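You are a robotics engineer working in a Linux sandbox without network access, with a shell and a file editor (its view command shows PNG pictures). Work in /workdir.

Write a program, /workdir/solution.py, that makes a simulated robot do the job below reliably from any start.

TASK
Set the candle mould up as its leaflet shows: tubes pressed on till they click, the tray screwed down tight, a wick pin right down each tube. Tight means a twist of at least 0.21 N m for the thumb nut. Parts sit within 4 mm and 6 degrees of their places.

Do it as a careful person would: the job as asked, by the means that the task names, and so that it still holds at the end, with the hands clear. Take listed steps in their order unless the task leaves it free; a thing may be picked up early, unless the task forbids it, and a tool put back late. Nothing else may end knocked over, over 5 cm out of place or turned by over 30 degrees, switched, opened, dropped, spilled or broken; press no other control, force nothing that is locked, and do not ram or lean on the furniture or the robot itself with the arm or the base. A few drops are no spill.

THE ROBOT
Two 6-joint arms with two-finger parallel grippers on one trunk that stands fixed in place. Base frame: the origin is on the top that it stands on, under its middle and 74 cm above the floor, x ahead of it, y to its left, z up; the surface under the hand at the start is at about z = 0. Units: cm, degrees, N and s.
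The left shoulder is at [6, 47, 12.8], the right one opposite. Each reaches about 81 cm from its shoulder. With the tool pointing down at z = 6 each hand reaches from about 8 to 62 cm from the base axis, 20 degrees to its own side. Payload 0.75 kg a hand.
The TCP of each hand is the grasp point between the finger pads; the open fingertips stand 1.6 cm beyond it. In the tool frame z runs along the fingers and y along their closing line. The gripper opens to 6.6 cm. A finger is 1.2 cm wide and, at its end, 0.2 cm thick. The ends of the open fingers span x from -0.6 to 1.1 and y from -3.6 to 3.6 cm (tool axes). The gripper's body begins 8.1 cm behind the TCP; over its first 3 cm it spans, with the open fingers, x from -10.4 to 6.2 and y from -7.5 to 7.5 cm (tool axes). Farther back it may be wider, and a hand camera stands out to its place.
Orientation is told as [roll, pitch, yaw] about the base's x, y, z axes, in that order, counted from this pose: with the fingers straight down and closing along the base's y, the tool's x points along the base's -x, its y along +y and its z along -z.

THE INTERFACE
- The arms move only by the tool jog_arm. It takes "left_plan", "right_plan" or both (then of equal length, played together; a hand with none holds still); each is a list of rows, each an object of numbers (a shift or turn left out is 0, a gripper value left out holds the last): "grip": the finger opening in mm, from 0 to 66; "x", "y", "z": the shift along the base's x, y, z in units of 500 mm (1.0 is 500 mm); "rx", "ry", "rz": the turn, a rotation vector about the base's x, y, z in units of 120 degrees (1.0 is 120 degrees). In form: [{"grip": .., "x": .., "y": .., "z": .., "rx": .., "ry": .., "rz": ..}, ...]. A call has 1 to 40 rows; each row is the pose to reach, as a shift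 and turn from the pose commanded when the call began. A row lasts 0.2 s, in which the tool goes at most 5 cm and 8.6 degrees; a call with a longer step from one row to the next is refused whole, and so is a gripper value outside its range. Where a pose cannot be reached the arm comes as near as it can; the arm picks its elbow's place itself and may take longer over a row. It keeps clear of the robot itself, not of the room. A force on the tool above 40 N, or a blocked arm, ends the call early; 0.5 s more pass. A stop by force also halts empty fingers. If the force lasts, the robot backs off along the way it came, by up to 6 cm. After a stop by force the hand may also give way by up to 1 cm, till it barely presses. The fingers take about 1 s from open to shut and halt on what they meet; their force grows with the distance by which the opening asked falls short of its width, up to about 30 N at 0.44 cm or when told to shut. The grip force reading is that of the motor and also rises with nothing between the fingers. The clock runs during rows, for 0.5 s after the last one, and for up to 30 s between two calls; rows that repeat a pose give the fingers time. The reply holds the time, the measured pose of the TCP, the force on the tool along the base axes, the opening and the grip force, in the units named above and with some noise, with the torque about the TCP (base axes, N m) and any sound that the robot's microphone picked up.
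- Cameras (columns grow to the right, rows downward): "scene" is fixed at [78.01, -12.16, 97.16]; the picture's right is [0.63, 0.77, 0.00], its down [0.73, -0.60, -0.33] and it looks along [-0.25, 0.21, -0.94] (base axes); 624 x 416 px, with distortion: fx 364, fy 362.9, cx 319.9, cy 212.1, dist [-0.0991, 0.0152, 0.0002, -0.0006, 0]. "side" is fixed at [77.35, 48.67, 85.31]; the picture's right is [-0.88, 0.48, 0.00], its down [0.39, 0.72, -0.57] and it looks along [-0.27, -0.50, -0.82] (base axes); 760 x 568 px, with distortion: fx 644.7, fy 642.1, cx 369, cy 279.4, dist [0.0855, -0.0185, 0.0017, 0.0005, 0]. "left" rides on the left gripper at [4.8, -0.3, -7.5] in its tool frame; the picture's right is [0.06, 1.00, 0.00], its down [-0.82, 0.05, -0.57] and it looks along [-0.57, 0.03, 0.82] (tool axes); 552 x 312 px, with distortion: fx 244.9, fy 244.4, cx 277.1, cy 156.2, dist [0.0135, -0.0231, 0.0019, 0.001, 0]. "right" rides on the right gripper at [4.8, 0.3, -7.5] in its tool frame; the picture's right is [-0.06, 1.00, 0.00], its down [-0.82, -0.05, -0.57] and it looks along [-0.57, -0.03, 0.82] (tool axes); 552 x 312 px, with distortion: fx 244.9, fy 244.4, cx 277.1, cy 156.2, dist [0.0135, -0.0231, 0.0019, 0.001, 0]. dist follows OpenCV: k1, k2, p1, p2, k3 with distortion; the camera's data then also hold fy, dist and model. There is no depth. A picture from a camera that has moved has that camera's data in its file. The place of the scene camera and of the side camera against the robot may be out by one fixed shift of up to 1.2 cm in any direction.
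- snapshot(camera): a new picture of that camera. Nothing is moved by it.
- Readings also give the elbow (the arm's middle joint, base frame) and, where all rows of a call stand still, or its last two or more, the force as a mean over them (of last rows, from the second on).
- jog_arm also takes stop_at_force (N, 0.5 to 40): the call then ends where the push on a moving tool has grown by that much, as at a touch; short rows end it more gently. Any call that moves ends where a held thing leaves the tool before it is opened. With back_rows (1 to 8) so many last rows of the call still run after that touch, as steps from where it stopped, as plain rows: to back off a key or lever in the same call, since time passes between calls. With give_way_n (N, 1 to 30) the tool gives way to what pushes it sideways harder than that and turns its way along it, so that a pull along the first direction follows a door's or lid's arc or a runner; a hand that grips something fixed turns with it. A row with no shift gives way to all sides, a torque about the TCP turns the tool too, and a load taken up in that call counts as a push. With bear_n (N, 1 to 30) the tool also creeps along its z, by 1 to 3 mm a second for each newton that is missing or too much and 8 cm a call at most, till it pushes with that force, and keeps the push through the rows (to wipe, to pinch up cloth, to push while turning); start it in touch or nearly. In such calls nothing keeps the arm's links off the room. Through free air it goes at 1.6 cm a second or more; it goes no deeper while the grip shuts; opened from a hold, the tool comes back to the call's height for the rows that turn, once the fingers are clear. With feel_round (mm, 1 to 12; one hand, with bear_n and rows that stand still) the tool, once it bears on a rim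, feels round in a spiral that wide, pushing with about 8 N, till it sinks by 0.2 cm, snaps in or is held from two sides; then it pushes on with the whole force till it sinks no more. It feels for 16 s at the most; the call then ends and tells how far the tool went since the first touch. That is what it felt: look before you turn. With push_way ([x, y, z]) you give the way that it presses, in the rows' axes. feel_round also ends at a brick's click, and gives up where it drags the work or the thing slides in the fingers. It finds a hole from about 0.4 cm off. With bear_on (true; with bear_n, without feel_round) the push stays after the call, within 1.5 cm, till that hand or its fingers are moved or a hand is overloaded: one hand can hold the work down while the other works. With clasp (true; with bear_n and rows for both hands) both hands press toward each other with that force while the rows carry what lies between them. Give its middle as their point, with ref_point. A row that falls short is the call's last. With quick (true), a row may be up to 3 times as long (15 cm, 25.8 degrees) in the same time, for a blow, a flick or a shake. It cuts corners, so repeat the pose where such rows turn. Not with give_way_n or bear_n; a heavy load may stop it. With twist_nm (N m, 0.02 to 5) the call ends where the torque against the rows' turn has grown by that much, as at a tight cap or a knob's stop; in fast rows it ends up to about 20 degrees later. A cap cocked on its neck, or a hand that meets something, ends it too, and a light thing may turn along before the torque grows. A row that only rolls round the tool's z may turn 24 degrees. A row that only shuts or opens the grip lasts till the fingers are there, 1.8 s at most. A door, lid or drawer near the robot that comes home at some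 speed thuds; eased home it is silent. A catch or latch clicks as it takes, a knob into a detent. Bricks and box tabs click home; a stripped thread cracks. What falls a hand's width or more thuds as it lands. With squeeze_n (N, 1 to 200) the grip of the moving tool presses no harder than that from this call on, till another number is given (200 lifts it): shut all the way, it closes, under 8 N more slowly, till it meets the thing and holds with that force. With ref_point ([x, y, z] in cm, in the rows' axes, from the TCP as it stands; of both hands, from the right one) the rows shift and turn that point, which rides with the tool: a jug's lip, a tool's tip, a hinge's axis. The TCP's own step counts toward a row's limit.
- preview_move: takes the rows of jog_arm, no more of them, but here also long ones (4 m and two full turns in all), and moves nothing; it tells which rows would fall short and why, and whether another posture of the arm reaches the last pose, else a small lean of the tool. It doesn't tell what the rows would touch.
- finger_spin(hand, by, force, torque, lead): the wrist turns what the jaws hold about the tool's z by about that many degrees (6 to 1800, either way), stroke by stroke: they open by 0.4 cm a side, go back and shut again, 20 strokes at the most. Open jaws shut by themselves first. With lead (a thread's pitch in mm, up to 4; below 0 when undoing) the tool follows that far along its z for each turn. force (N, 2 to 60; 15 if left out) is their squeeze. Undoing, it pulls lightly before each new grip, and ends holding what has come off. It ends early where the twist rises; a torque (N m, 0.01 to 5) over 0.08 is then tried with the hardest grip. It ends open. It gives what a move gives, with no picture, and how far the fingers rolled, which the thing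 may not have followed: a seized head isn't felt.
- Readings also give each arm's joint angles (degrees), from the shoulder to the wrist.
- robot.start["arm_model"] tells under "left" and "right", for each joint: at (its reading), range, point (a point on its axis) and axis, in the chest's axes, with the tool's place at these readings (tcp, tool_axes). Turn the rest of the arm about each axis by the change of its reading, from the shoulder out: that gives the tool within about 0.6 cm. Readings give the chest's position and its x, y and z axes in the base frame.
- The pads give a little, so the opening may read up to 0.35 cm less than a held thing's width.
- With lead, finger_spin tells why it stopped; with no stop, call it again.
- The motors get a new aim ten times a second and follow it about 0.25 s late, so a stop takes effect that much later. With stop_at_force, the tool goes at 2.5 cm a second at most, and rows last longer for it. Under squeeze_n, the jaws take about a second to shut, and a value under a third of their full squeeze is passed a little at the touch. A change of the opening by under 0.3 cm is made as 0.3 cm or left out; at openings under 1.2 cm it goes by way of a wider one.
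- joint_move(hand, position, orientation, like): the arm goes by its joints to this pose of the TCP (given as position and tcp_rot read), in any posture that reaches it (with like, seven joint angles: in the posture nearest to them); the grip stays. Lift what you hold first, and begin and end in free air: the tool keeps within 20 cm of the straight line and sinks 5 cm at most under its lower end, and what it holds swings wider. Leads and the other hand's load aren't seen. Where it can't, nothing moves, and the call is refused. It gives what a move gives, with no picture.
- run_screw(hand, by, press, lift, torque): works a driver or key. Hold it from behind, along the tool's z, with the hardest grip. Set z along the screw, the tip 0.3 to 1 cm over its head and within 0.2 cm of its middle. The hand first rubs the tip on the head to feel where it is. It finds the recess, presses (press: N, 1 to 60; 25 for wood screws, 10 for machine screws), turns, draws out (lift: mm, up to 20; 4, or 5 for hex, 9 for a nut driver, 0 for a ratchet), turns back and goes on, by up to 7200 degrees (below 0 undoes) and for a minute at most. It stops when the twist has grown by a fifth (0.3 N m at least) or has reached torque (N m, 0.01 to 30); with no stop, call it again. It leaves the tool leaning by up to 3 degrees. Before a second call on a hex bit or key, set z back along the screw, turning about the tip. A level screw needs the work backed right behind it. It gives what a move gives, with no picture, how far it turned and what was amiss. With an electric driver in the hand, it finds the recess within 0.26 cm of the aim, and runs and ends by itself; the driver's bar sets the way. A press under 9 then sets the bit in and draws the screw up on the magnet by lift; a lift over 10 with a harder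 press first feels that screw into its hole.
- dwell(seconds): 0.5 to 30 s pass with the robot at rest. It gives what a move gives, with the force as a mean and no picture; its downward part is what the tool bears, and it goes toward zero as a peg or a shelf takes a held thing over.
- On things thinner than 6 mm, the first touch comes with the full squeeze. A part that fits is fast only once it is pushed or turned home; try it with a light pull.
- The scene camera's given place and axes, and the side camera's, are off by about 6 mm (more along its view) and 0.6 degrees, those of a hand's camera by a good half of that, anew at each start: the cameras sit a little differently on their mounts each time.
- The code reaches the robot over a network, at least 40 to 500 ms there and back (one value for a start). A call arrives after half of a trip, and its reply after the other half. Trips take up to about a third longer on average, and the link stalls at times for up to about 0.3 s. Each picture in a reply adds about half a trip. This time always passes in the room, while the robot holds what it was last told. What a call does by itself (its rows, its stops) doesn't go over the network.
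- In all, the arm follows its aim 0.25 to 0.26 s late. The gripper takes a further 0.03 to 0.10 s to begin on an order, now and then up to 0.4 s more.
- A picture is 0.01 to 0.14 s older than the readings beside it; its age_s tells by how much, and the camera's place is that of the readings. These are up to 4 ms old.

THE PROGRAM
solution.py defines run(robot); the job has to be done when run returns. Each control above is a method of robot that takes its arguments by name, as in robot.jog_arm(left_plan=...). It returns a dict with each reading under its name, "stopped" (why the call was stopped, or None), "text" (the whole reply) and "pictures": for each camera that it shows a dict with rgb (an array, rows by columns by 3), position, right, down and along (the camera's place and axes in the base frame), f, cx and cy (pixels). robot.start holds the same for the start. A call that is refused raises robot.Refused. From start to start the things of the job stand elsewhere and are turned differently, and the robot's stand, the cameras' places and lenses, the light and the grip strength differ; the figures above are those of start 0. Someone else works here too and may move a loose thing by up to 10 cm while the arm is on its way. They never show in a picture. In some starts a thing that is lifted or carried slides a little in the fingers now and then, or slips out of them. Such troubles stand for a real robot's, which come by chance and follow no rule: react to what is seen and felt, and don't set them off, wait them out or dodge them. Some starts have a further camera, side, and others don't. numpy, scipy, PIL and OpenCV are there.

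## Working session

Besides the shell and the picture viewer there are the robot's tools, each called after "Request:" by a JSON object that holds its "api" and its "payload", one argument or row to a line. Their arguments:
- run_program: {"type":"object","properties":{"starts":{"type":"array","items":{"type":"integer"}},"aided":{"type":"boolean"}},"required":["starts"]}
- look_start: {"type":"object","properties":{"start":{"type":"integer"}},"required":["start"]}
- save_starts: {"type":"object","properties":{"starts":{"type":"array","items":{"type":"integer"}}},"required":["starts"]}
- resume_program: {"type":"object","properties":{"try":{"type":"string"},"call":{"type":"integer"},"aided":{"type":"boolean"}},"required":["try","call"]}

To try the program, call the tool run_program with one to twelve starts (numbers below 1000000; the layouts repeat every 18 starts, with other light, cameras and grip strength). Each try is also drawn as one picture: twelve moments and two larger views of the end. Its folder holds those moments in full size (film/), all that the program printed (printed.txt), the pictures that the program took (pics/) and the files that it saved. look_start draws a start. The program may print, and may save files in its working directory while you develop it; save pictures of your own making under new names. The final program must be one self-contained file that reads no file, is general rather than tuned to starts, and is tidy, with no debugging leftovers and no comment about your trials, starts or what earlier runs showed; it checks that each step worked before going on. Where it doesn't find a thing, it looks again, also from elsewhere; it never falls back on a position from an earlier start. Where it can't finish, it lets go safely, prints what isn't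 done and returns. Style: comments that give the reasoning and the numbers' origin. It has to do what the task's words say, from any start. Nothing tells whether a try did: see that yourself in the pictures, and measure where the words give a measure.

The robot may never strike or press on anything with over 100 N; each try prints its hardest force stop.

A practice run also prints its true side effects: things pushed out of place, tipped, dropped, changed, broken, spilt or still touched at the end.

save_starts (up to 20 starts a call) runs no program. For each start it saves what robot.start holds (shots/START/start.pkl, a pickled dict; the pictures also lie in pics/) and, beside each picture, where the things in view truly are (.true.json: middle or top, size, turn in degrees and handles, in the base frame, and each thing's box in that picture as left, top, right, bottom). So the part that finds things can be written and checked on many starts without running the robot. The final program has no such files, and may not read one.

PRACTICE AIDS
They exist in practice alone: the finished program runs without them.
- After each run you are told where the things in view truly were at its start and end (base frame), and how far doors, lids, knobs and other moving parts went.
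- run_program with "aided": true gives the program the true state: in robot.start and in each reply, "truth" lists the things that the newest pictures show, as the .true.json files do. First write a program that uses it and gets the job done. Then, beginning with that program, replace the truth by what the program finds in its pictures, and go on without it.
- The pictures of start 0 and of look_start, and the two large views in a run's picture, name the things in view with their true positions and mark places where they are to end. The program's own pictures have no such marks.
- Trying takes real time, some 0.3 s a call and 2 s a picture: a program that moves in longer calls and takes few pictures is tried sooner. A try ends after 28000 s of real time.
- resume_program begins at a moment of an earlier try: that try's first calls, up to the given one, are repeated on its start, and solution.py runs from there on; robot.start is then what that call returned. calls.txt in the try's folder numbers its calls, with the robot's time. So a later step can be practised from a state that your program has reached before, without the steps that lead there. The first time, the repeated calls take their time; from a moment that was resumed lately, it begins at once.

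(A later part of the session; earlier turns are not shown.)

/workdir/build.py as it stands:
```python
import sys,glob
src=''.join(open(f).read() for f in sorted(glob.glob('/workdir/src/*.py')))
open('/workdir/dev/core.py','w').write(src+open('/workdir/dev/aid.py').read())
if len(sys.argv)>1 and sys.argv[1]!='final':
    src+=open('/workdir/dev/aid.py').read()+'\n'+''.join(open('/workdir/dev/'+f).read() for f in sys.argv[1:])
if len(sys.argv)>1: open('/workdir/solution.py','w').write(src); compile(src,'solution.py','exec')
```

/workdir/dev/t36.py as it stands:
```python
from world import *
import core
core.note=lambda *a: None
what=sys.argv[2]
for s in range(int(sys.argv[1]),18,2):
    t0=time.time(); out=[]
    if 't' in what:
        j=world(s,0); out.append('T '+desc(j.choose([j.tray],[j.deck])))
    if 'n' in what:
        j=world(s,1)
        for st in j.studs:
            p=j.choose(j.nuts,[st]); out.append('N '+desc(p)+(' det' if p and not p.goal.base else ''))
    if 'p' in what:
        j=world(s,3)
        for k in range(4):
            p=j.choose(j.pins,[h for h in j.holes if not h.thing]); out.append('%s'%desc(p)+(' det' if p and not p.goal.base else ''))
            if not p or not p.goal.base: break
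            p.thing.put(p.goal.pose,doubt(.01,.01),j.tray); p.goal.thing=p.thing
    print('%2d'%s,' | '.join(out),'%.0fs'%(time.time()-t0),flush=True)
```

```bash
cd /workdir; cat dev/q12.py; echo ------; cat dev/aid.py; echo; ls runs | tail -5
```

```text
def run(robot):
    full(robot)
------


# ===== development aids =====
import pickle, time, os, traceback, sys
np.set_printoptions(precision=2, suppress=True, linewidth=200)
DEV = {'log': None, 'robot': None, 'n': 0, 'quiet': ('left joints allow', 'right joints allow', 'stops so far')}
def note(*a):
    r = DEV['robot']
    if DEV['log'] is None: DEV['log'] = open('notes.txt', 'w') if r else sys.stdout
    print('%4d' % (r.count if r else 0), *a, file=DEV['log'], flush=True)
class Logged:
    def __init__(s, robot, count=0):
        s._r = robot; s.start = robot.start; s.Refused = robot.Refused; s.log = [('start', {}, robot.start, None)]; s.rig = None; s.time = 0; s.count = count; DEV['robot'] = s; s.t0 = time.time()
    def __getattr__(s, name):
        def f(**k):
            aims = {h: (a.aim.copy(), False) for h, a in s.rig.arms.items()} if s.rig else None
            try: r = getattr(s._r, name)(**k)
            except s.Refused as e: note('REFUSED', name, e); raise
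            s.count += 1
            s.log.append((name, k, r if name != 'snapshot' else {}, aims, s.count)); s.time = r.get('time', s.time)
            odd = [l for l in r['text'].split('\n') if not l.startswith(('left_', 'right_', 'time', 'chest', 'truth'))] if name != 'snapshot' else []
            odd = [l for l in odd if l.strip() and not l.startswith(DEV.get('quiet', ('zzz',)))]
            if odd: note('  <', name, {a: b for a, b in k.items() if 'plan' not in a and name != 'joint_move'}, ' | '.join(odd)[:420])
            return r
        return f
    def save(s): pickle.dump(s.log, open('log.pkl', 'wb'))
def truth_world(rig, truth):
    out = {}
    for t in truth:
        n = t['name']; c = np.array(t['centre'], float); flat = pose(rot_z(t['yaw']), (c[0], c[1], 0)); d = doubt((.05, .05, .005), (.01, .01, .4))
        if 'foot' in n: th = rig.add('foot', foot_shape()); th.put(flat, d)
        elif 'tray' in n: th = rig.add('tray', tray_shape()); th.put(flat, d)
        elif n == 'tube board': th = rig.add('tube board', tube_board_shape()); th.put(flat, d)
        elif n == 'wick pin board': th = rig.add('pin board', pin_board_shape()); th.put(flat, d)
        elif 'leaflet' in n: th = rig.add('leaflet', leaflet_shape()); th.put(flat @ pose(rot_z(180)) @ pose(rot_x(-LEAFLET_LEAN), (0, -9.87, 0)) if flat[0, 1] > 0 else flat @ pose(rot_x(-LEAFLET_LEAN), (0, -9.87, 0)), doubt((.5, .5, .01), (1, .01, 1)))
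        elif n == 'wick pin': th = rig.add('pin', pin_shape()); th.put(pose(None, c - (0, 0, PIN_LENGTH / 2)), doubt(.1, .7))
        elif 'nut' in n: th = rig.add('nut', nut_shape()); th.put(pose(None, c), doubt(.1, 1 + t.get('tilt', 0)))
        elif 'tube' in n:
            kind = n.split()[0]; th = rig.add('tube', tube_shape(kind), kind); th.put(pose(None, c), doubt(.1, 1))
        else: continue
        th.true = t; out.setdefault(th.name, []).append(th)
    return out
def overlay(view, things, scale=2, verdict=None):
    im = cv2.resize(view.rgb[..., ::-1], None, fx=scale, fy=scale, interpolation=cv2.INTER_CUBIC)
    for th in things:
        if not th.found: continue
        t = Trace(view, th); v = (verdict or {}).get(th)
        col = (255, 160, 0) if v is None else (0, 255, 0) if v >= .3 else (255, 0, 255)
        for u in t.uv: cv2.circle(im, tuple(int(round(x)) for x in (u + .5) * scale - .5), 1 if scale > 2 else 0, col, -1)
        if len(t.uv) and v is not None: cv2.putText(im, '%.2f' % v, tuple(int(x) for x in t.uv.max(0) * scale), 0, .45, (255, 255, 0), 1)
    return im
def tag(t): return (t.kind or t.name).replace(' board', 'B')
def brief(x):
    if isinstance(x, Arm): return x.side
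    if isinstance(x, Plan): return 'Plan(%.1f %s %s take %.1f %s give %.1f %s)' % (x.cost, x.arm.side, tag(x.thing), x.take.cost, brief(x.take.pose), x.give.cost, brief(x.give.pose)) + ' goal ' + brief(x.goal)
    if isinstance(x, Fit) or callable(x) or isinstance(x, dict) and 'left_opening' not in x: return ''
    if isinstance(x, Thing): return tag(x)
    if isinstance(x, Place): return '@' + str(x.at[:3, 3].round(1))
    if isinstance(x, np.ndarray): return str(x[:3, 3].round(2)) + ('/%.0f' % angle_between(x[:3, 2], -UP)) if x.shape == (4, 4) else str(x.round(1)) if x.ndim == 1 else '..'
    if isinstance(x, (list, tuple)): return '[' + ','.join(map(brief, x[:6])) + ']'
    if isinstance(x, float): return '%.2f' % x
    if isinstance(x, dict): return ('STOP ' if x.get('stopped') else '') + 'open %.2f %.2f' % (x['left_opening'], x['right_opening'])
    if isinstance(x, View): return ''
    if hasattr(x, 'brief'): return x.brief()
    return str(x)[:40]
def traced(cls, *names, after=False):
    for name in names:
        def wrap(f, name=name):
            def g(self, *a, **k):
                if not after: note('>', name, *map(brief, a))
                t = time.time(); r = f(self, *a, **k)
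                if after: note(' ', name, *map(brief, a), '->', brief(r), '(%.1fs)' % (time.time() - t))
                return r
            return g
        if hasattr(cls, name): setattr(cls, name, wrap(getattr(cls, name)))
_look = Bench.look
def look(self, name, *a, **k):
    v = _look(self, name, *a, **k)
    note('  look', name, ' '.join('%s %.2f' % (tag(t), s) for t, s in v.verdict.items() if s is not None))
    if DEV['robot']:
        os.makedirs('o', exist_ok=True); cv2.imwrite('o/%04d_%s.jpg' % (DEV['robot'].count, name), overlay(v, self.things, 2, v.verdict), [1, 88])
    return v
Bench.look = look
_find = find
def find(rig, views, wanted, region, least):
    if DEV['robot'] and wanted and wanted[0].name in ('tube', 'nut', 'pin'): dump(rig, 'find%04d.pk' % DEV['robot'].count, (views, wanted, region, least), views)
    t = time.time(); r = _find(rig, views, wanted, region, least)
    note('  find', brief(wanted), np.round(region), '->', [brief(t.pose) if t.found else None for t in wanted], ['%s %.2f' % (k or '', s) for s, k, _ in sorted(r, key=lambda t: -t[0])[:5]], '(%.1fs)' % (time.time() - t))
    return r
traced(Rig, 'travel', 'settle', after=True)
traced(Bench, 'hunt', 'seek_nearby')
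traced(Rig, 'grip', after=True)
traced(Handler, 'take', 'bring', 'watch', 'let_go', 'put_down')
traced(Handler, 'inspect', 'line_up', 'height', after=True)
traced(Planner, 'choose', after=True)
traced(Job, 'recover', 'press_rim', 'shed')
_sits = Job.sits
def sits(self, arm, thing, target, cameras, *a):
    put = thing.put
    def spy(m, *a, **k):
        rel(self, thing, target); put(m, *a, **k)
    thing.put = spy
    try: r = _sits(self, arm, thing, target, cameras, *a)
    finally: del thing.put
    note('SITS', r); return r
Job.sits = sits
_lu, _h = Handler.line_up, Handler.height
def tips(self, thing, target, fit):
    m = min([inverse(target.pose) @ thing.pose @ s for s in (SPINS[0], SPINS[12])], key=lambda m: -m[0, 0]) if thing is self.tray else inverse(target.pose) @ thing.pose
    note('   TIPS', *(apply(m, fit.tips) - fit.tips), 'tilt', m[:2, 2] / DEG)
def lu(self, arm, cameras, target, height, fit):
    r = _lu(self, arm, cameras, target, height, fit); tips(self, arm.load, target, fit); return r
def hh(self, thing, target, fit):
    tips(self, thing, target, fit); return _h(self, thing, target, fit)
Handler.line_up, Handler.height = lu, hh
_print = print
def print(*a, **k):
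    _print(*a, **k)
    if DEV['robot'] and 'file' not in k: note('PRINT', *a)
def as_core():
    import types
    if __name__ == 'core': return
    m = sys.modules['core'] = types.ModuleType('core'); m.__dict__.update(globals())
    for c in list(globals().values()):
        if isinstance(c, type) and c.__module__ == __name__: c.__module__ = 'core'
def dump(job, file, extra, views=()):
    as_core(); r, job.robot = job.robot, None
    vs = list(job.samples.values()) + list(views); kept = [dict(v.__dict__) for v in vs]
    for v in vs: v._gaps, v._nearness, v._paints, v.smooth = {}, {}, {}, None
    try: pickle.dump((job, extra, vs), open(file, 'wb'))
    finally:
        job.robot = r
        for v, k in list(zip(vs, kept))[::-1]: v.__dict__.update(k)
def undump(file):
    as_core(); job, extra, vs = pickle.load(open(file, 'rb'))
    for v in vs: v.smooth = cv2.GaussianBlur(v.rgb.astype(np.float32), (0, 0), 0.7); v._gaps = {}
    return job, extra
def checkpoint(job, name):
    r = job.robot; dump(job, '%s.ck' % name, r.count); note('CHECKPOINT', name, 'time %.0f real %.0f' % (r.time, time.time() - r.t0))

def start_job(robot, ck=None):
    if ck:
        job, count = undump(ck); robot = Logged(robot, count); job.robot = robot
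        for a in job.arms.values(): a.read(robot.start) if 'left_opening' in robot.start else 0
    else: robot = Logged(robot); job = Job(robot)
    robot.rig = job
    return robot, job
def rel(job, thing, target):
    m = inverse(target.pose) @ thing.pose
    p = thing.shape.spots.mean(0); note('REL', tag(thing), apply(m, p) - p, 'tilt', m[:2, 2] * np.sign(m[2, 2]) / DEG)
_play = Rig.play
def play(self, arm, aims, *a, **k):
    r = _play(self, arm, aims, *a, **k)
    if sys._getframe(1).f_code.co_name == 'press':
        L = sys._getframe(1).f_locals; note('    push', L['push'], 'F', arm.force, 'd', apply(arm.pose, L['point']) - apply(L['goal'], L['point']), 'q-q*', arm.q - L['q'], 'extra', L['extra'])
    return r
Rig.play = play
def resume(robot, name):
    import glob
    s = os.getcwd().rsplit('_start', 1)[1]
    f = sorted(glob.glob('/workdir/runs/*_start%s/%s.ck' % (s, name)))[-1]
    robot, job = start_job(robot, f)
    job.surveyed = True; job.tried = getattr(job, 'tried', [])
    if not hasattr(job, 'seats'):
        fresh = Job(robot)
        job.seats, job.deck, job.studs, job.holes = fresh.seats, fresh.deck, fresh.studs, fresh.holes
        for p in job.seats + job.studs + [job.deck]: p.base = job.foot
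        for p in job.holes: p.base = job.tray
        for k, t in job.seated.items(): job.seats[k].thing, job.seats[k].fast = t, True
        if job.tray.parent is job.foot: job.deck.thing = job.tray
        for k, t in getattr(job, 'started', {}).items(): job.studs[k].thing = t
    for p in job.pins: p.shape = pin_shape()
    for p in job.nuts: p.shape = nut_shape()
    return robot, job

_lal = Handler.look_at_load
def lal(self, arm, cameras, slid):
    th = arm.load; before = th.state
    try: _lal(self, arm, cameras, slid)
    finally:
        d = th.state @ inverse(before); note('   LOAD', tag(th), 'slid', slid, 'moved', d[:3, 3], turn_vector(d[:3, :3]) / DEG, 'open %.2f' % arm.opening, 't %.0f' % (self.robot.time))
Handler.look_at_load = lal
def truth(job, cam='scene', what='nut', label=''):
    r = job.robot.snapshot(camera=cam); T = r.get('truth') or []
    f = [t for t in T if 'foot' in t['name']]
    if not f: note('TRUTH none', [t['name'] for t in T]); return
    F = pose(rot_z(f[0]['yaw']), (*f[0]['centre'][:2], 0)); F = F if F[:3, 0] @ job.foot.pose[:3, 0] > 0 else F @ SPINS[12]
    note('TRUTH', label, 'foot', f[0]['centre'], f[0]['yaw'], *['| %s %s yaw %s tilt %s' % (t['name'][:9], apply(inverse(F), t['centre']), t.get('yaw'), t.get('tilt')) for t in T if what in t['name'] and t['centre'][2] > 5 and abs(apply(inverse(F), t['centre'])[1]) < 4])

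def full(robot, job=None):
    if job is None: robot, job = start_job(robot)
    agenda, n = job.agenda, [0]
    def spy():
        for what, step in agenda():
            def go(step=step, what=what):
                del job.agenda
                try: n[0] += 1; checkpoint(job, 'c%04d' % robot.count); note('STEP', what)
                finally: job.agenda = spy
                if n[0] > DEV.get('most', 99): raise SystemError('enough')
                r = job.robot; del job.agenda
                try: step()
                finally: job.agenda = spy
            yield what, go
    job.agenda = spy
    try: left = job.work(); print('LEFT', left, 'time %.0f real %.0f' % (robot.time, time.time() - robot.t0))
    except Exception: traceback.print_exc(); note('EXC', traceback.format_exc())
    finally: robot.save()

040_start41
040_start44
040_start46
040_start47
040_start49
```

```bash
cd /workdir; python3 build.py; cd dev; time python3 t36.py 0 tn 2>&1 | tail -30
```

```text
 0 T l  5.2 t30/30^ e55/93 | N l 13.0 t50/50v e68/71 | N l  2.7 t20/20^ e68/81 31s
 2 T r  4.7 t30/30^ e53/84 | N l  6.7 t50/50v e72/54 | N l  2.6 t10/10^ e71/63 10s
 4 T l  6.2 t40/40^ e50/88 | N l 11.7 t50/50v e141/71 | N l  2.6 t10/10^ e118/67 24s
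 6 T l  6.2 t40/40v e48/73 | N l  7.9 t 8/40^ e69/62 | N l  2.4 t58/10v e63/63 12s
 8 T r 16.3 t51/50v e34/64 | N l 25.2 t20/20^ e100/82 det | N l  3.0 t20/20^ e100/57 23s
10 T r  5.0 t40/40v e53/87 | N l 12.4 t21/60v e51/55 | N l  2.6 t10/10^ e116/64 22s
12 T r  6.8 t50/50v e48/100 | N l  7.8 t50/50v e62/56 | N l  2.6 t52/10v e140/58 10s
14 T l 10.6 t40/40^ e66/104 | N l  2.4 t10/10^ e64/81 | N l  4.4 t40/40^ e88/58 10s
16 T l  7.2 t40/40v e51/93 | N l 13.6 t50/50v e63/66 | N l  2.6 t20/20^ e57/73 25s
real	2m47.285s
user	2m47.072s
sys	0m0.075s
```

```bash
cd /workdir; cat src/a_geom.py src/b_shapes.py
```

```text
"""Set the candle mould up: tubes, tray, thumb nuts, wick pins, in the leaflet's order."""
import collections
import contextlib
import copy
import functools
import itertools
import math

import cv2
import numpy as np
from scipy.linalg import block_diag
from scipy.spatial.distance import cdist
from scipy.spatial.transform import Rotation

# ---------------------------------------------------------------------------------------------
# Geometry. Lengths are in cm, angles in degrees, poses are 4x4 matrices. Small corrections are
# 6-vectors: a shift, then a rotation vector in radians.
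# ---------------------------------------------------------------------------------------------
UP = np.array([0.0, 0.0, 1.0])
DEG = math.pi / 180


def rot_x(a):
    c, s = math.cos(a * DEG), math.sin(a * DEG)
    return np.array([[1, 0, 0], [0, c, -s], [0, s, c]])


def rot_y(a):
    c, s = math.cos(a * DEG), math.sin(a * DEG)
    return np.array([[c, 0, s], [0, 1, 0], [-s, 0, c]])


def rot_z(a):
    c, s = math.cos(a * DEG), math.sin(a * DEG)
    return np.array([[c, -s, 0], [s, c, 0], [0, 0, 1]])


def turn(vector):
    return cv2.Rodrigues(np.array(vector, float))[0]


def turn_vector(rotation):
    return Rotation.from_matrix(rotation).as_rotvec()


def pose(rotation=None, place=(0, 0, 0)):
    m = np.eye(4)
    m[:3, 3] = place
    if rotation is not None:
        m[:3, :3] = rotation
    return m


def inverse(m):
    return pose(m[:3, :3].T, -m[:3, :3].T @ m[:3, 3])


def apply(m, points):
    return np.asarray(points, float) @ m[:3, :3].T + m[:3, 3]


def shifted(m, by):
    return pose(m[:3, :3], m[:3, 3] + by)


def nudge(v):
    return pose(turn(v[3:]), v[:3])


def norm(v):
    return float(np.linalg.norm(v))


def unit(v):
    return np.asarray(v, float) / max(norm(v), 1e-9)


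def heading(v):
    return math.degrees(math.atan2(v[1], v[0]))


def wrap(a):
    return (a + 180) % 360 - 180


def angle_between(a, b):
    return math.degrees(math.acos(np.clip(unit(a) @ unit(b), -1, 1)))


def swing(a, b):
    """The smallest rotation that takes direction a to direction b."""
    return turn(unit(np.cross(a, b)) * angle_between(a, b) * DEG)


def blend(a, b, t):
    """The pose a fraction t of the straight way from a to b."""
    by = turn(turn_vector(b[:3, :3] @ a[:3, :3].T) * t)
    return pose(by @ a[:3, :3], a[:3, 3] + t * (b[:3, 3] - a[:3, 3]))


def apart(a, b):
    """Distance and angle between two poses."""
    cosine = (np.trace(a[:3, :3].T @ b[:3, :3]) - 1) / 2
    return norm(a[:3, 3] - b[:3, 3]), math.degrees(math.acos(np.clip(cosine, -1, 1)))


def twists(m):
    """6x6: what a small correction in frame m does, as a shift and turn about the origin."""
    r = m[:3, :3]
    return np.block([[r, np.cross(m[:3, 3], r.T).T], [np.zeros((3, 3)), r]])


# ---------------------------------------------------------------------------------------------
# Kinematics. The lengths are those of robot.start["arm_model"] with all joints wound back to
# zero; the third of its seven joints has no travel and is left out.
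# ---------------------------------------------------------------------------------------------
DOWN = np.diag([-1.0, 1.0, -1.0])  # the tool's axes at roll, pitch, yaw = 0
UPPER_ARM = np.array([5.955, 0.0, 30.0])
FOREARM, WRIST_TO_TCP = 30.0, 19.97
REAL_JOINTS = [0, 1, 3, 4, 5, 6]


def leaning(azimuth, tilt, roll=0):
    """Tool axes with the fingers `tilt` off straight down, toward `azimuth`. At roll 0 the
    camera is on the lower side and looks outward, at roll 180 it is on top and looks down."""
    return rot_z(azimuth) @ rot_y(-tilt) @ DOWN @ rot_z(roll)


class Kinematics:
    def __init__(self, model, chest):
        self.shoulder = np.array(chest) + model["point"][1]
        self.sense = round(model["axis"][0][2])  # the left arm's rolling joints are mirrored
        self.limits = np.array(model["range"])[REAL_JOINTS]

    def links(self, q):
        """The tool's pose, the elbow, the wrist and the six joints' axes."""
        waist = rot_z(self.sense * q[0])
        upper = waist @ rot_y(q[1])
        fore = upper @ rot_y(q[2])
        rolled = fore @ rot_z(self.sense * q[3])
        tool = rolled @ rot_y(q[4]) @ rot_z(self.sense * q[5])
        elbow = self.shoulder + upper @ UPPER_ARM
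        wrist = elbow + fore[:, 2] * FOREARM
        axes = (self.sense * UP, waist[:, 1], waist[:, 1], self.sense * fore[:, 2], rolled[:, 1],
                self.sense * tool[:, 2])
        return pose(tool, wrist + tool[:, 2] * WRIST_TO_TCP), elbow, wrist, axes

    def forward(self, q):
        return self.links(q)[0]

    def joint_twists(self, q):
        """6x6: the shift and turn about the origin for a radian of each joint."""
        _, elbow, wrist, axes = self.links(q)
        points = np.array([self.shoulder, self.shoulder, elbow, wrist, wrist, wrist])
        return np.vstack([np.cross(points, axes).T, np.transpose(axes)])

    def joints(self, m):
        """The joints for a pose, limits aside, or None if it is too far. The elbow is always up
        and the wrist bent forward: so the answer is unique and no path crosses a singularity."""
        w = m[:3, 3] - m[:3, 2] * WRIST_TO_TCP - self.shoulder
        upper, crook = math.hypot(UPPER_ARM[0], UPPER_ARM[2]), heading(UPPER_ARM[::-2])
        cosine = (w @ w - upper ** 2 - FOREARM ** 2) / (2 * upper * FOREARM)
        if abs(cosine) > 1:
            return None
        bend = math.acos(cosine)
        rise = (math.atan2(math.hypot(w[0], w[1]), w[2])
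                - math.atan2(FOREARM * math.sin(bend), upper + FOREARM * cosine))
        waist, shoulder, elbow = heading(w), rise / DEG - crook, bend / DEG + crook
        n = (rot_z(waist) @ rot_y(shoulder + elbow)).T @ m[:3, :3]
        pitch, s = math.acos(max(-1, min(1, n[2, 2]))) / DEG, self.sense
        return np.array([s * waist, shoulder, elbow, s * heading(n[:, 2]), pitch,
                         s * heading((-n[2, 0], n[2, 1]))])

    def leeway(self, q):
        """Degrees to the nearest joint limit, the stretched elbow (at 11) or the straight wrist."""
        return min((q - self.limits[:, 0]).min(), (self.limits[:, 1] - q).min(), q[2] - 16, q[4] - 10)


# ---------------------------------------------------------------------------------------------
# Shapes: boxes and upright cylinders. They serve three ends: the edges that a picture should
# show, what hides them, and what the arms have to keep clear of.
# ---------------------------------------------------------------------------------------------
class Shape:
    STEP = 0.4  # between the points along an edge: 3 to 10 pixels in a hand camera

    def __init__(self, paint=None, spots=(), bore=0.0):
        self.paint, self.spots = paint, np.reshape(spots, (-1, 3))  # points that have that colour
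        self.bore = bore  # the radius of the hole through its cylinder
        self.points, self.steps = np.zeros((0, 3)), np.zeros((0, 3))
        self.boxes, self.cylinders, self.outlined = [], [], []

    def _add(self, points, steps):
        self.points, self.steps = np.vstack([self.points, points]), np.vstack([self.steps, steps])

    def line(self, a, b, step=STEP):
        a, b = np.array(a, float), np.array(b, float)
        n = max(1, round(norm(b - a) / step))
        self._add(a + (np.arange(n)[:, None] + 0.5) / n * (b - a), np.tile((b - a) / n, (n, 1)))

    def ring(self, x, y, z, radius):
        n = max(10, round(2 * math.pi * radius / 0.3))
        a = np.arange(n) * 2 * math.pi / n
        out = np.c_[np.cos(a), np.sin(a), 0 * a] * radius
        self._add(out + (x, y, z), np.cross(UP, out) * 2 * math.pi / n)

    def outline(self, x0, x1, y0, y1, z):
        corners = [(x0, y0, z), (x1, y0, z), (x1, y1, z), (x0, y1, z)]
        for a, b in zip(corners, corners[1:] + corners[:1]):
            self.line(a, b)

    def box(self, low, high, edges=True):
        self.boxes.append((np.array(low, float), np.array(high, float)))
        if edges:  # but not the lower ones, which shadows blur
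            self.outline(low[0], high[0], low[1], high[1], high[2])
            for x, y in itertools.product((low[0], high[0]), (low[1], high[1])):
                self.line((x, y, low[2]), (x, y, high[2]))

    def cylinder(self, x, y, z0, z1, radius, top_radius=None, rims=(True, True)):
        top_radius = top_radius or radius
        self.cylinders.append((x, y, z0, z1, min(radius, top_radius)))
        self.outlined.append((x, y, z0, z1, radius, top_radius))
        for wanted, z, r in zip(rims, (z0, z1), (radius, top_radius)):
            if wanted:
                self.ring(x, y, z, r)

    def edges(self, eye):
        """Points on the edges and the steps along them; a cylinder's outline follows the eye."""
        points, steps = [self.points], [self.steps]
        for x, y, z0, z1, r0, r1 in self.outlined:
            toward = math.atan2(eye[1] - y, eye[0] - x)
            aside = math.acos(r0 / max(r0, math.hypot(eye[0] - x, eye[1] - y)))
            n = max(2, round((z1 - z0) / 0.3))
            t = (np.arange(n) + 0.5) / n
            r = r0 + (r1 - r0) * t
            for a in (toward + aside, toward - aside):
                points.append(np.c_[x + r * math.cos(a), y + r * math.sin(a), z0 + (z1 - z0) * t])
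                steps.append(np.tile(UP * (z1 - z0) / n, (n, 1)))
        return np.vstack(points), np.vstack(steps)

    def hides(self, points, eye, grow):
        """Which points lie behind the shape, grown by `grow`, as seen from the eye."""
        d = eye - points
        d[np.abs(d) < 1e-9] = 1e-9
        hidden = np.zeros(len(points), bool)
        for low, high in self.boxes:
            rim = np.maximum(grow, (low - high) / 4)
            a, b = (low - rim - points) / d, (high + rim - points) / d
            hidden |= np.minimum(a, b).max(1).clip(0) < np.maximum(a, b).min(1).clip(None, 1)
        flat = (d[:, :2] ** 2).sum(1)
        for x, y, z0, z1, r in self.cylinders:
            o = points[:, :2] - (x, y)
            middle = -(o * d[:, :2]).sum(1) / flat
            half, free = (np.sqrt((middle ** 2 - ((o * o).sum(1) - radius ** 2) / flat).clip(0))
                          for radius in (r + grow, max(0, self.bore - grow) * (self.bore > 0)))
            a, b = (z0 - grow - points[:, 2]) / d[:, 2], (z1 + grow - points[:, 2]) / d[:, 2]
            enters = np.maximum(middle - half, np.minimum(a, b)).clip(0)
            leaves = np.minimum(middle + half, np.maximum(a, b)).clip(None, 1)
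            hidden |= (enters < leaves) & ((enters < middle - free) | (leaves > middle + free))
        return hidden

    def distance(self, points):
        """From each point to the shape; below 0 inside."""
        best = np.full(len(points), np.inf)
        gaps = [np.abs(points - (low + high) / 2) - (high - low) / 2 for low, high in self.boxes]
        gaps += [np.c_[np.hypot(points[:, 0] - x, points[:, 1] - y) - r,
                       np.abs(points[:, 2] - (z0 + z1) / 2) - (z1 - z0) / 2]
                 for x, y, z0, z1, r in self.cylinders]
        for gap in gaps:
            outside = np.sqrt((gap.clip(0) ** 2).sum(1))
            best = np.minimum(best, outside + gap.max(1).clip(None, 0))
        return best

    def balls(self):
        """The shape as rows of x, y, z, radius, for when it is carried."""
        rows = [np.c_[self.points[::3], np.full(len(self.points[::3]), 0.05)]]
        for x, y, z0, z1, r in self.cylinders:
            rows += [[x, y, z, r] for z in np.arange(z0 + r, z1 - r, max(r, 0.8))]
        return np.vstack(rows)

    def bounds(self):
        """The middle and radius of a ball that holds the shape."""
        ends = [c for box in self.boxes for c in box]
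        for x, y, z0, z1, r in self.cylinders:
            ends += [(x - r, y - r, z0), (x + r, y + r, z1)]
        low, high = np.min(ends or self.points, 0), np.max(ends or self.points, 0)
        return (low + high) / 2, norm(high - low) / 2


# The parts' sizes, measured by fitting these shapes to close pictures from the hand cameras.
# Long parts lie along their x; z is up and starts at the underside, but at a tube's middle.
PLATE_TOP, PLUG_TOP, POST_TOP, STUD_TOP = 1.4, 2.5, 11.0, 13.1
POST_X, STUD_RADIUS = 13.1, 0.39
THREAD_TOP, THREAD_END, PITCH = 12.2, 11.4, 0.125  # for a nut's underside; above, the stud is plain
SEATS = ((-7.86, "slim"), (-2.83, "stout"), (2.83, "stout"), (7.86, "slim"))
TUBE_RADIUS = {"slim": 1.4, "stout": 2.05}
TUBE_LENGTH, TUBE_WALL, TUBE_TOP = 9.5, 0.22, 11.15  # the top, once it has clicked home
TRAY_FLOOR, TRAY_WALL, TRAY_HEIGHT, TRAY_WIDTH = 0.12, 0.2, 1.6, 5.4
NUT_RADIUS, NUT_HEIGHT, HUB_RADIUS, HUB_HEIGHT = 1.5, 1.6, 0.8, 0.5  # a wheel, with a hub under it
PIN_LENGTH, PIN_HEAD, PIN_HEAD_RADIUS = 11.9, 2.4, 0.64
BOARD_TOP, PEG_TOP, BLOCK_TOP = 0.9, 2.5, 5.4
PEGS = ((4.5, -4.5, "stout"), (-4.5, 4.5, "stout"), (4.5, 4.5, "slim"), (-4.5, -4.5, "slim"))
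PIN_HOLES = [(x, 4.5) for x in (-6.6, -2.2, 2.2, 6.6)]
LEAFLET_LEAN, LEAFLET_WIDTH, LEAFLET_HEIGHT = 30.0, 42.2, 30.9


def grid(xs, ys, zs):
    return np.array(list(itertools.product(xs, ys, zs)), float)


def around(radius, zs):
    return np.array([rot_z(a + 97 * z) @ (radius, 0, z) for z in zs for a in range(0, 360, 45)])


def foot_shape():
    s = Shape("green", grid(np.linspace(-13, 13, 9), (-2.7, 2.7), [PLATE_TOP]))
    s.box((-14.5, -3.5, 0), (14.5, 3.5, PLATE_TOP))
    for x in (-POST_X, POST_X):
        s.cylinder(x, 0, PLATE_TOP, POST_TOP, 0.7)
        s.cylinder(x, 0, POST_TOP, STUD_TOP, STUD_RADIUS, rims=(False, True))
    for x, kind in SEATS:
        s.cylinder(x, 0, PLATE_TOP, PLUG_TOP, TUBE_RADIUS[kind] - 0.3, TUBE_RADIUS[kind] - 0.42)
    return s


def tube_shape(kind):
    s = Shape("steel", around(TUBE_RADIUS[kind], np.linspace(-4, 4, 6)), TUBE_RADIUS[kind] - TUBE_WALL)
    s.cylinder(0, 0, -TUBE_LENGTH / 2, TUBE_LENGTH / 2, TUBE_RADIUS[kind])
    for z in (-TUBE_LENGTH / 2, TUBE_LENGTH / 2):
        s.ring(0, 0, z, s.bore)
    return s


def tray_shape():
    s, w = Shape("copper", grid(np.linspace(-14, 14, 12), (-1.9, 1.9), [TRAY_FLOOR])), TRAY_WIDTH / 2
    s.box((-14.6, -w, 0), (14.6, w, TRAY_FLOOR), edges=False)
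    s.outline(-14.6, 14.6, -w, w, TRAY_FLOOR / 2)
    s.outline(-10.03, 10.03, 0.04 - w, w - 0.04, TRAY_HEIGHT)
    for side in (-1, 1):
        s.box((-10.07, side * (w - 0.06) - 0.06, 0), (10.07, side * (w - 0.06) + 0.06, TRAY_HEIGHT), False)
        s.box((side * 10.01 - 0.06, -w, 0), (side * 10.01 + 0.06, w, TRAY_HEIGHT), False)
        s.ring(side * POST_X, 0, TRAY_FLOOR, 0.48)
        for x, kind in SEATS:
            y, radius = (1.19, 0.6) if kind == "stout" else (0.81, 0.3)
            s.ring(x, side * y, TRAY_FLOOR, radius)
    for x, _ in SEATS:
        s.ring(x, 0, TRAY_FLOOR, 0.2)
    return s


def nut_shape():
    top, waist = NUT_HEIGHT / 2, HUB_HEIGHT - NUT_HEIGHT / 2
    s = Shape("brass", np.r_[around(1.05, (waist, top)), around(NUT_RADIUS, [(waist + top) / 2])], 0.4)
    s.cylinder(0, 0, -top, waist, HUB_RADIUS, rims=(True, False))
    s.cylinder(0, 0, waist, top, NUT_RADIUS)
    for z in (-top, top):
        s.ring(0, 0, z, s.bore)
    return s


def pin_shape():
    s = Shape("black", around(PIN_HEAD_RADIUS, (PIN_LENGTH - 0.6, PIN_LENGTH - 1.5)))
    neck, chamfer = PIN_LENGTH - PIN_HEAD, 0.22
    s.cylinder(0, 0, 0, neck, 0.14, rims=(False, False))
    s.cylinder(0, 0, neck, PIN_LENGTH, PIN_HEAD_RADIUS - chamfer / 2)
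    s.outlined.pop()  # its ends are narrower than its outline
    s.cylinder(0, 0, neck + chamfer, PIN_LENGTH - chamfer, PIN_HEAD_RADIUS)
    return s


def tube_board_shape():
    s = Shape("slate", grid((-7.5, -2, 2, 7.5), (-7.5, -2, 2, 7.5), [BOARD_TOP]))
    s.box((-8.5, -8.5, 0), (8.5, 8.5, BOARD_TOP))
    for x, y, kind in PEGS:
        s.cylinder(x, y, BOARD_TOP, PEG_TOP, TUBE_RADIUS[kind] - 0.4)
    return s


def pin_board_shape():
    s = Shape("slate", grid((-8, -3, 3, 8), (-7, -4, -1, 2, 7), [BOARD_TOP]))
    s.box((-9, -8, 0), (9, 8, BOARD_TOP))
    s.box((-8.4, 3, BOARD_TOP), (8.4, 6, BLOCK_TOP))
    return s


def leaflet_shape():
    """The sheet in its own x-z plane, its lower edge on x; the prop lies behind it, at +y."""
    s, w = Shape("paper", grid(np.linspace(-20, 20, 7), [0], np.linspace(1.5, 30, 5))), LEAFLET_WIDTH / 2
    s.box((-w, 0, 0), (w, 0.01, LEAFLET_HEIGHT), edges=False)
    corners = [(-w, 0, 0.65), (w, 0, 0.65), (w, 0, LEAFLET_HEIGHT), (-w, 0, LEAFLET_HEIGHT)]
    for a, b in zip(corners, corners[1:] + corners[:1]):
        s.line(a, b, step=1)
    return s


OPEN = 6.6
# The hand as balls (x, y, z, radius) in the tool's frame, from the sizes given for the gripper
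# and from side views of it. A finger's y counts outward from its gripping face.
FINGER_BALLS = np.array(
    [(x, 0.15, 1.45, 0.15) for x in (-0.05, 0.4, 0.8)]
    + [(x, 0.3, 0.6, 0.3) for x in (-0.2, 0.3, 0.85)]
    + [(-0.4, 0.6, -0.6, 0.55), (0.9, 0.6, -0.6, 0.55), (-0.7, 1, -2, 0.85), (1, 1, -2, 0.85),
       (-0.9, 1.45, -3.7, 1.2), (1.4, 1.45, -3.7, 1.2), (-1.2, 1.9, -5.8, 1.6), (1.5, 1.9, -5.8, 1.6)])
BODY_BALLS = np.array(
    [(x, y, -9.1, 1.4) for x in (-1, 1) for y in np.linspace(-6.4, 6.4, 7)]  # the rail
    + [(x, y, z, 1.8) for x, z in ((-8.9, -11.1), (-6.8, -12.1)) for y in (-1.1, 1.1)]  # housing
    + [(4.8, 0, -8.9, 1.5), (-4, 0, -13, 1.6)]  # the camera; the housing's bracket
    + [(-0.5, 0, -12.5, 3.3), (0, 0, -16, 3.4), (0, 0, -20, 3.8)])  # motor and wrist


def hand_balls(opening):
    finger = FINGER_BALLS + (0, opening / 2, 0, 0)
    return np.vstack([finger, finger * (1, -1, 1, 1), BODY_BALLS])


def fingers_shape():
    """The edges of the open fingers that their own camera sees: tip, inner and outer outline."""
    s = Shape()
    for side in (-1, 1):
        for a, b in (((0.85, 0.01, 1.61), (0.2, 0, 1.6)), ((-0.2, 0.02, 1.37), (-2.05, 0.54, -3.68)),
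                     ((0.92, 0.3, 1.35), (1.72, 2.06, -2.67))):
            s.line(*(np.array([a, b]) + (0, OPEN / 2, 0)) * (1, side, 1), step=0.15)
    return s


def finger_outlines(opening):
    """Corners of the convex pieces that each finger covers in its own hand's picture."""
    tip = [(0.9, 0, 1.6), (-0.14, 0, 1.55), (0.9, 0.25, 1.55), (1.85, 2.3, -3.2), (-2.6, 0.55, -5.7)]
    body = [(2.25, 0.9, -3.6), (2.25, 8, -3.6), (-2.6, 0.55, -5.7), (-2.6, 8, -5.7)]
    return [(np.array(piece) + (0, opening / 2, 0)) * (1, side, 1) for side in (-1, 1) for piece in (tip, body)]
```

```bash
cd /workdir; cat src/h_hand.py
```

```text
# ---------------------------------------------------------------------------------------------
# Taking a thing, and putting it into its place.
# ---------------------------------------------------------------------------------------------
class Handler(Planner):
    def inspect(self, arm, thing):
        """From close by: is it there, a tube of the kind and a nut the way up that it seemed?
        Tells the thing that is there."""
        view, m = self.review(arm.side), thing.pose
        guesses = [(thing, m)] + [(thing, m @ FLIP)] * (thing in self.nuts)
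        guesses += [(t, shifted(m, UP * (width(t) - width(thing)) / 2 * (abs(m[2, 2]) < 0.7))) for t in self.tubes
                    if thing in self.tubes and not t.found and t.kind != thing.kind][:1]
        saved, results, parent = self.belief.save(), [], thing.parent
        for (kind, at), doubts in itertools.product(guesses, (doubt((0.3, 0.3, 0.15), 3), doubt((1, 1, 0.25), (4, 4, 7)))):
            thing.found = False
            view.hiders = [(t, None) for t in self.things if t.found]
            kind.put(at, np.minimum(doubts, ways_of_lying(kind)[1]), parent)
            fit(self.belief, view, [kind])
            support = Trace(view, kind).support()
            odds = backing([view], kind) + support - 0.15 * norm(kind.place - m[:3, 3])
            results.append((odds - 0.2 * (kind is not thing or upside_down(kind)), support, kind, self.belief.save()))
            self.belief.restore(saved)
            kind.found = False
        _, support, kind, state = max(results, key=lambda result: result[0])
        if support < 0.45:
            thing.lose()
            return None
        self.belief.restore(state)
        kind.found = True
        rest(self, kind)
        return kind

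    def take(self, plan):
        """Tells False if the thing isn't as the plan has it; nothing is touched then."""
        arm, thing, way, grip = plan.arm, plan.thing, plan.take.way, plan.grip.tip @ plan.grip.pose
        thing.relabel(inverse(thing.pose) @ plan.take.pose @ inverse(grip))
        was = thing.pose
        self.tried.append(plan.take.pose)
        self.go(arm, arm.reach(shifted(plan.take.pose, HOVER * way), 0), grip=OPEN)
        if self.inspect(arm, thing) is not thing or (np.array(apart(was, thing.pose)) > (0.8, 8)).any():
            return False
        arm.exit, arm.width = way, plan.grip.width
        self.glide(arm, shifted(thing.pose @ grip, 3.5 * way), grip=min(OPEN, arm.width + 1.6))
        thing.loosen(np.minimum(doubt(0.15, 1.5), ways_of_lying(thing)[1]))
        if (self.look(arm.side, thing).verdict[thing] or 0) < 0.3:
            raise Trouble("the %s has moved" % thing.name)
        rest(self, thing)
        self.settle(arm, shifted(thing.pose @ grip, 3.5 * way), 0.3, tries=2)
        for back in (0.8, 0):
            self.glide(arm, shifted(thing.pose @ grip, back * way), step=0.8)
            self.settle(arm, shifted(thing.pose @ grip, back * way), 0.15, tries=2)
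        self.grip(arm, 0)
        if not -min(0.45, arm.width / 2) < arm.opening - arm.width < 0.25:
            raise Trouble("the fingers closed to %.1f cm on the %s" % (arm.opening, thing.name))
        # The pads centre it and square it up; along them it stays where it was.
        held, grip = inverse(arm.pose) @ thing.pose @ plan.grip.tip, plan.grip.pose
        at = apply(held, grip[:3, 3]) * (1, 0, 1)
        held[:3, :3] = swing(held[:3, :3] @ grip[:3, 1], (0, 1, 0)) @ held[:3, :3]
        held[:3, 3] += at - apply(held, grip[:3, 3])
        thing.put(arm.pose @ held, doubt((0.25, 0.08, 0.25), (1.5, 3, 1.5)), arm, arm.pose[:3, :3])
        arm.load, arm.origin = thing, was
        self.glide(arm, shifted(arm.pose, RISES[thing.name][0] * UP), step=0.8)  # off a peg, out of a hole
        arm.exit = None
        self.look_at_load(arm, [arm.side], 1)
        return True

    def fetch(self, pool, near, goals):
        """Get one of the pool's things into a hand, in a grip that suits one of the goals. One
        that lies loose on the mould is in the way, so it comes first."""
        plan = None
        for _ in range(8):
            astray = [thing for thing in pool if thing.found and self.foot.shape.distance(
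                apply(inverse(self.foot.pose), [thing.place * (1, 1, 0) + UP]))[0] < 0]
            plan = (self.choose(astray, goals) or plan and self.choose(pool, goals)
                    or self.hunt(pool, near, lambda: self.choose(pool, goals)))
            near = plan.thing.place
            if self.take(plan):
                if plan.goal.base:
                    return plan
                self.put_down(plan.arm, plan.goal.pose)
        raise Trouble("no %s came into a hand" % pool[0].name)

    def look_at_load(self, arm, cameras, slid):
        """It may have slid along the pads or turned between them, by about `slid` times 3 mm. If
        a picture doesn't bear that out, the other has the first say, and then the load is sought
        farther off. One camera alone is easily fooled, so a far guess has to suit them all better."""
        thing, views, results = arm.load, [self.look(name) for name in cameras], []
        saved, was = self.belief.save(), thing.state
        near, far = doubt((0.3, 0.03, 0.3), (0.7, 4, 0.7)) * slid, doubt((0.7, 0.12, 0.7), (2.5, 14, 2.5))
        for doubts, order in itertools.product((near, far), (views, views[::-1])[:len(views)]):
            self.belief.restore(saved)
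            thing.loosen(doubts, arm.pose[:3, :3], arm.pose[:3, 3])
            for view in order:  # the own camera is so near that it sees the load well or not at all
                fit(self.belief, view, [thing], 0.55 if view.camera.parent is arm else 0.35)
            seen = [trace.support() for view in views for trace in gather(view, [thing])[0]] or [1]
            if doubts is near and min(seen) > 0.55:
                return
            moved, turned = apart(np.eye(4), thing.state @ inverse(was))
            odds = np.mean(seen) - 0.08 * (doubts is far) - 0.1 * moved - 0.005 * turned
            results.append((odds, max(seen), self.belief.save()))
        _, support, state = max(results, key=lambda result: result[0])
        self.belief.restore(state)
        if support < 0.45:
            raise Trouble("the %s isn't in the fingers as it should be" % thing.name)

    def aligned(self, arm, target):
        """The tool's pose that puts its load there, turning a round one as little as can be."""
        m = arm.load.pose
        if arm.load is self.tray:
            m = min(likenesses(self.tray, target), key=lambda option: apart(option, m)[1])
        else:
            m = pose(swing(m[:3, 2], target[:3, 2]) @ m[:3, :3], target[:3, 3])
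        return m @ inverse(arm.load.state)

    def bring(self, arm, target):
        """Carry the load to above the target. Tells the stance in which it is to be let go."""
        thing, rise = arm.load, RISES[arm.load.name][1]
        poses = [m @ inverse(thing.state) for m in likenesses(thing, target)]
        give = self.stance(arm, poses, arm.width + 1, rise, but=[thing])
        if give.pose is None:
            raise Trouble("the %s can't be put in place as it is held" % thing.name)
        self.tried.append(give.pose)
        self.go(arm, arm.reach(shifted(give.pose, rise * UP), 0))
        return give

    def watch(self, arm, points, poses, across):
        """Have the other hand's camera look at these points, from clear of these poses of the
        tool and across the line of sight of the camera `across`. Tells the cameras to use."""
        other, sight = self.other(arm), unit((points.mean(0) - self.cameras[across].place) * (1, 1, 0))
        hidden = unit(arm.pose[:3, 1] * (1, 1, 0)) * (arm.load in self.nuts)  # from there, behind a finger
        joints = [q for q in (arm.reach(m, 0) for m in poses) if q is not None]
        avoid = np.vstack([arm.balls(q, arm.parts(OPEN)) for q in joints + [arm.true]])

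        def dislike(line):
            return (1.5 if across == arm.side else 6) * (line @ sight) ** 2 + 4 * (unit(line[:2]) @ hidden[:2]) ** 4

        for q in self.vantages(other, points, (17, 21, 26), (20, 35, 50), avoid, dislike):
            try:
                self.travel(other, q, grip=OPEN)
                self.review(other.side)
                return [other.side, arm.side]
            except Trouble:
                if not arm.load:
                    raise
        self.park(other)
        return [arm.side] + self.fixed

    def line_up(self, arm, cameras, target, height, fit):
        """Look and correct till the load is `height` over the target. Tells the doubt about where
        its tips are."""
        self.regain(arm)
        for _ in range(5):
            goal, before = shifted(self.aligned(arm, target.pose), height * UP), arm.q
            at, weights = apply(goal @ arm.load.state, fit.tips).mean(0), (1, 1, 0.3, fit.lever, fit.lever, fit.span)
            if self.settle(arm, goal, fit.within, at, weights, tries=0) < fit.within:
                break
            if apart(arm.pose, goal)[0] > 0.6:
                self.glide(arm, goal, step=0.8)
            if self.settle(arm, goal, 0.7 * fit.within, at, weights) > 0.4:
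                raise Trouble("something holds the %s back" % arm.load.name)
            if arm.q is before:
                break
            self.look_at_load(arm, cameras, 0.1)
        rows = [arm.load.shifts(tip, target.base)[:2] for tip in apply(arm.load.pose, fit.tips)]
        return math.sqrt(max(np.linalg.eigvalsh(r @ self.belief.cov @ r.T)[-1] for r in rows))

    def height(self, thing, target, fit):
        """How far its tips are above their places; infinite if they are beside them."""
        tips = apply(inverse(target.pose) @ thing.pose, fit.tips)
        aside = cdist(tips[:, :2], np.array(fit.tips)[:, :2]).min(1).max()
        return (tips - fit.tips)[:, 2].max() if aside < 0.45 else np.inf

    def enter(self, arm, target, fit, tries=5):
        """Carry the load over its place and start it into it. A camera tells little about the
        distance along its line of sight, so in doubt, or after a miss, it looks from another side.
        A nut, whose bore has only 1 mm to spare, or a tube can then also be felt into place."""
        thing, across, was = arm.load, arm.side, None
        self.jolt(0.1)
        for attempt in range(tries):
            if was is None:
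                was, give = target.pose, self.bring(arm, target.pose)
            arm.exit, points = give.way, apply(target.pose, fit.mouth)
            cameras = self.watch(arm, points, [shifted(give.pose, d * give.way) for d in (0, HOVER)], across)
            across = cameras[0]
            if apart(was, target.pose)[0] > 2:  # someone has moved the mould
                self.back_off(arm)
                was = None
                continue
            self.look_at_load(arm, cameras, 0.1 if attempt == 1 else 1)
            if self.line_up(arm, cameras, target, fit.entry + fit.gap, fit) > fit.within / 2 and not attempt:
                continue
            self.sink(arm, points.mean(0), fit.gap + fit.dip)
            for feel in (False, True)[:1 + (attempt >= {"nut": 1, "tube": 2}.get(thing.name, tries))]:
                if feel:
                    self.play(arm, [arm.aim] * 3, bear_n=3, feel_round=3, push_way=[0, 0, -1])
                self.jolt(0.3 if feel else 0.05)
                self.look_at_load(arm, cameras, 0.4)
                if self.height(thing, target, fit) < fit.entry - fit.dip / 2:
                    return cameras
            self.sink(arm, points.mean(0), min(-0.3, thing.place[2] - target.pose[2, 3] - fit.entry) - fit.gap)
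        raise Trouble("the %s doesn't go into its place" % thing.name)

    def back_off(self, arm):
        if arm.load and arm.exit is not None:
            arm.exit = None
            self.glide(arm, shifted(arm.pose, RISES[arm.load.name][1] * UP))

    def let_go(self, arm, parent=None):
        """Open the fingers just enough, and leave by the way that was planned."""
        thing, arm.load = arm.load, None
        if thing:
            thing.put(thing.pose, doubt(0.15, 2), parent)
        self.grip(arm, min(OPEN, arm.width + 1))
        way, arm.exit = arm.exit, None
        away = [shifted(arm.pose, far * way) for far in np.arange(HOVER, 1, -1)]
        self.glide(arm, next((m for m in away if arm.reach(m, 0) is not None), away[-1]))

    def put_down(self, arm, spot):
        """Stand the load on a spot. The arm is soft, so it may aim 1 mm too low."""
        thing, arm.exit = arm.load, self.bring(arm, spot).way
        with contextlib.suppress(Trouble):  # even if it isn't seen, it is best let go near the table
            self.look_at_load(arm, [arm.side], 1)
        for height in (0.7, -0.1):
            self.glide(arm, shifted(self.aligned(arm, spot), height * UP), step=0.6)
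        self.let_go(arm)
        thing.put(pose(spot[:3, :3], (*thing.place[:2], spot[2, 3])), doubt(0.2, 2))
```

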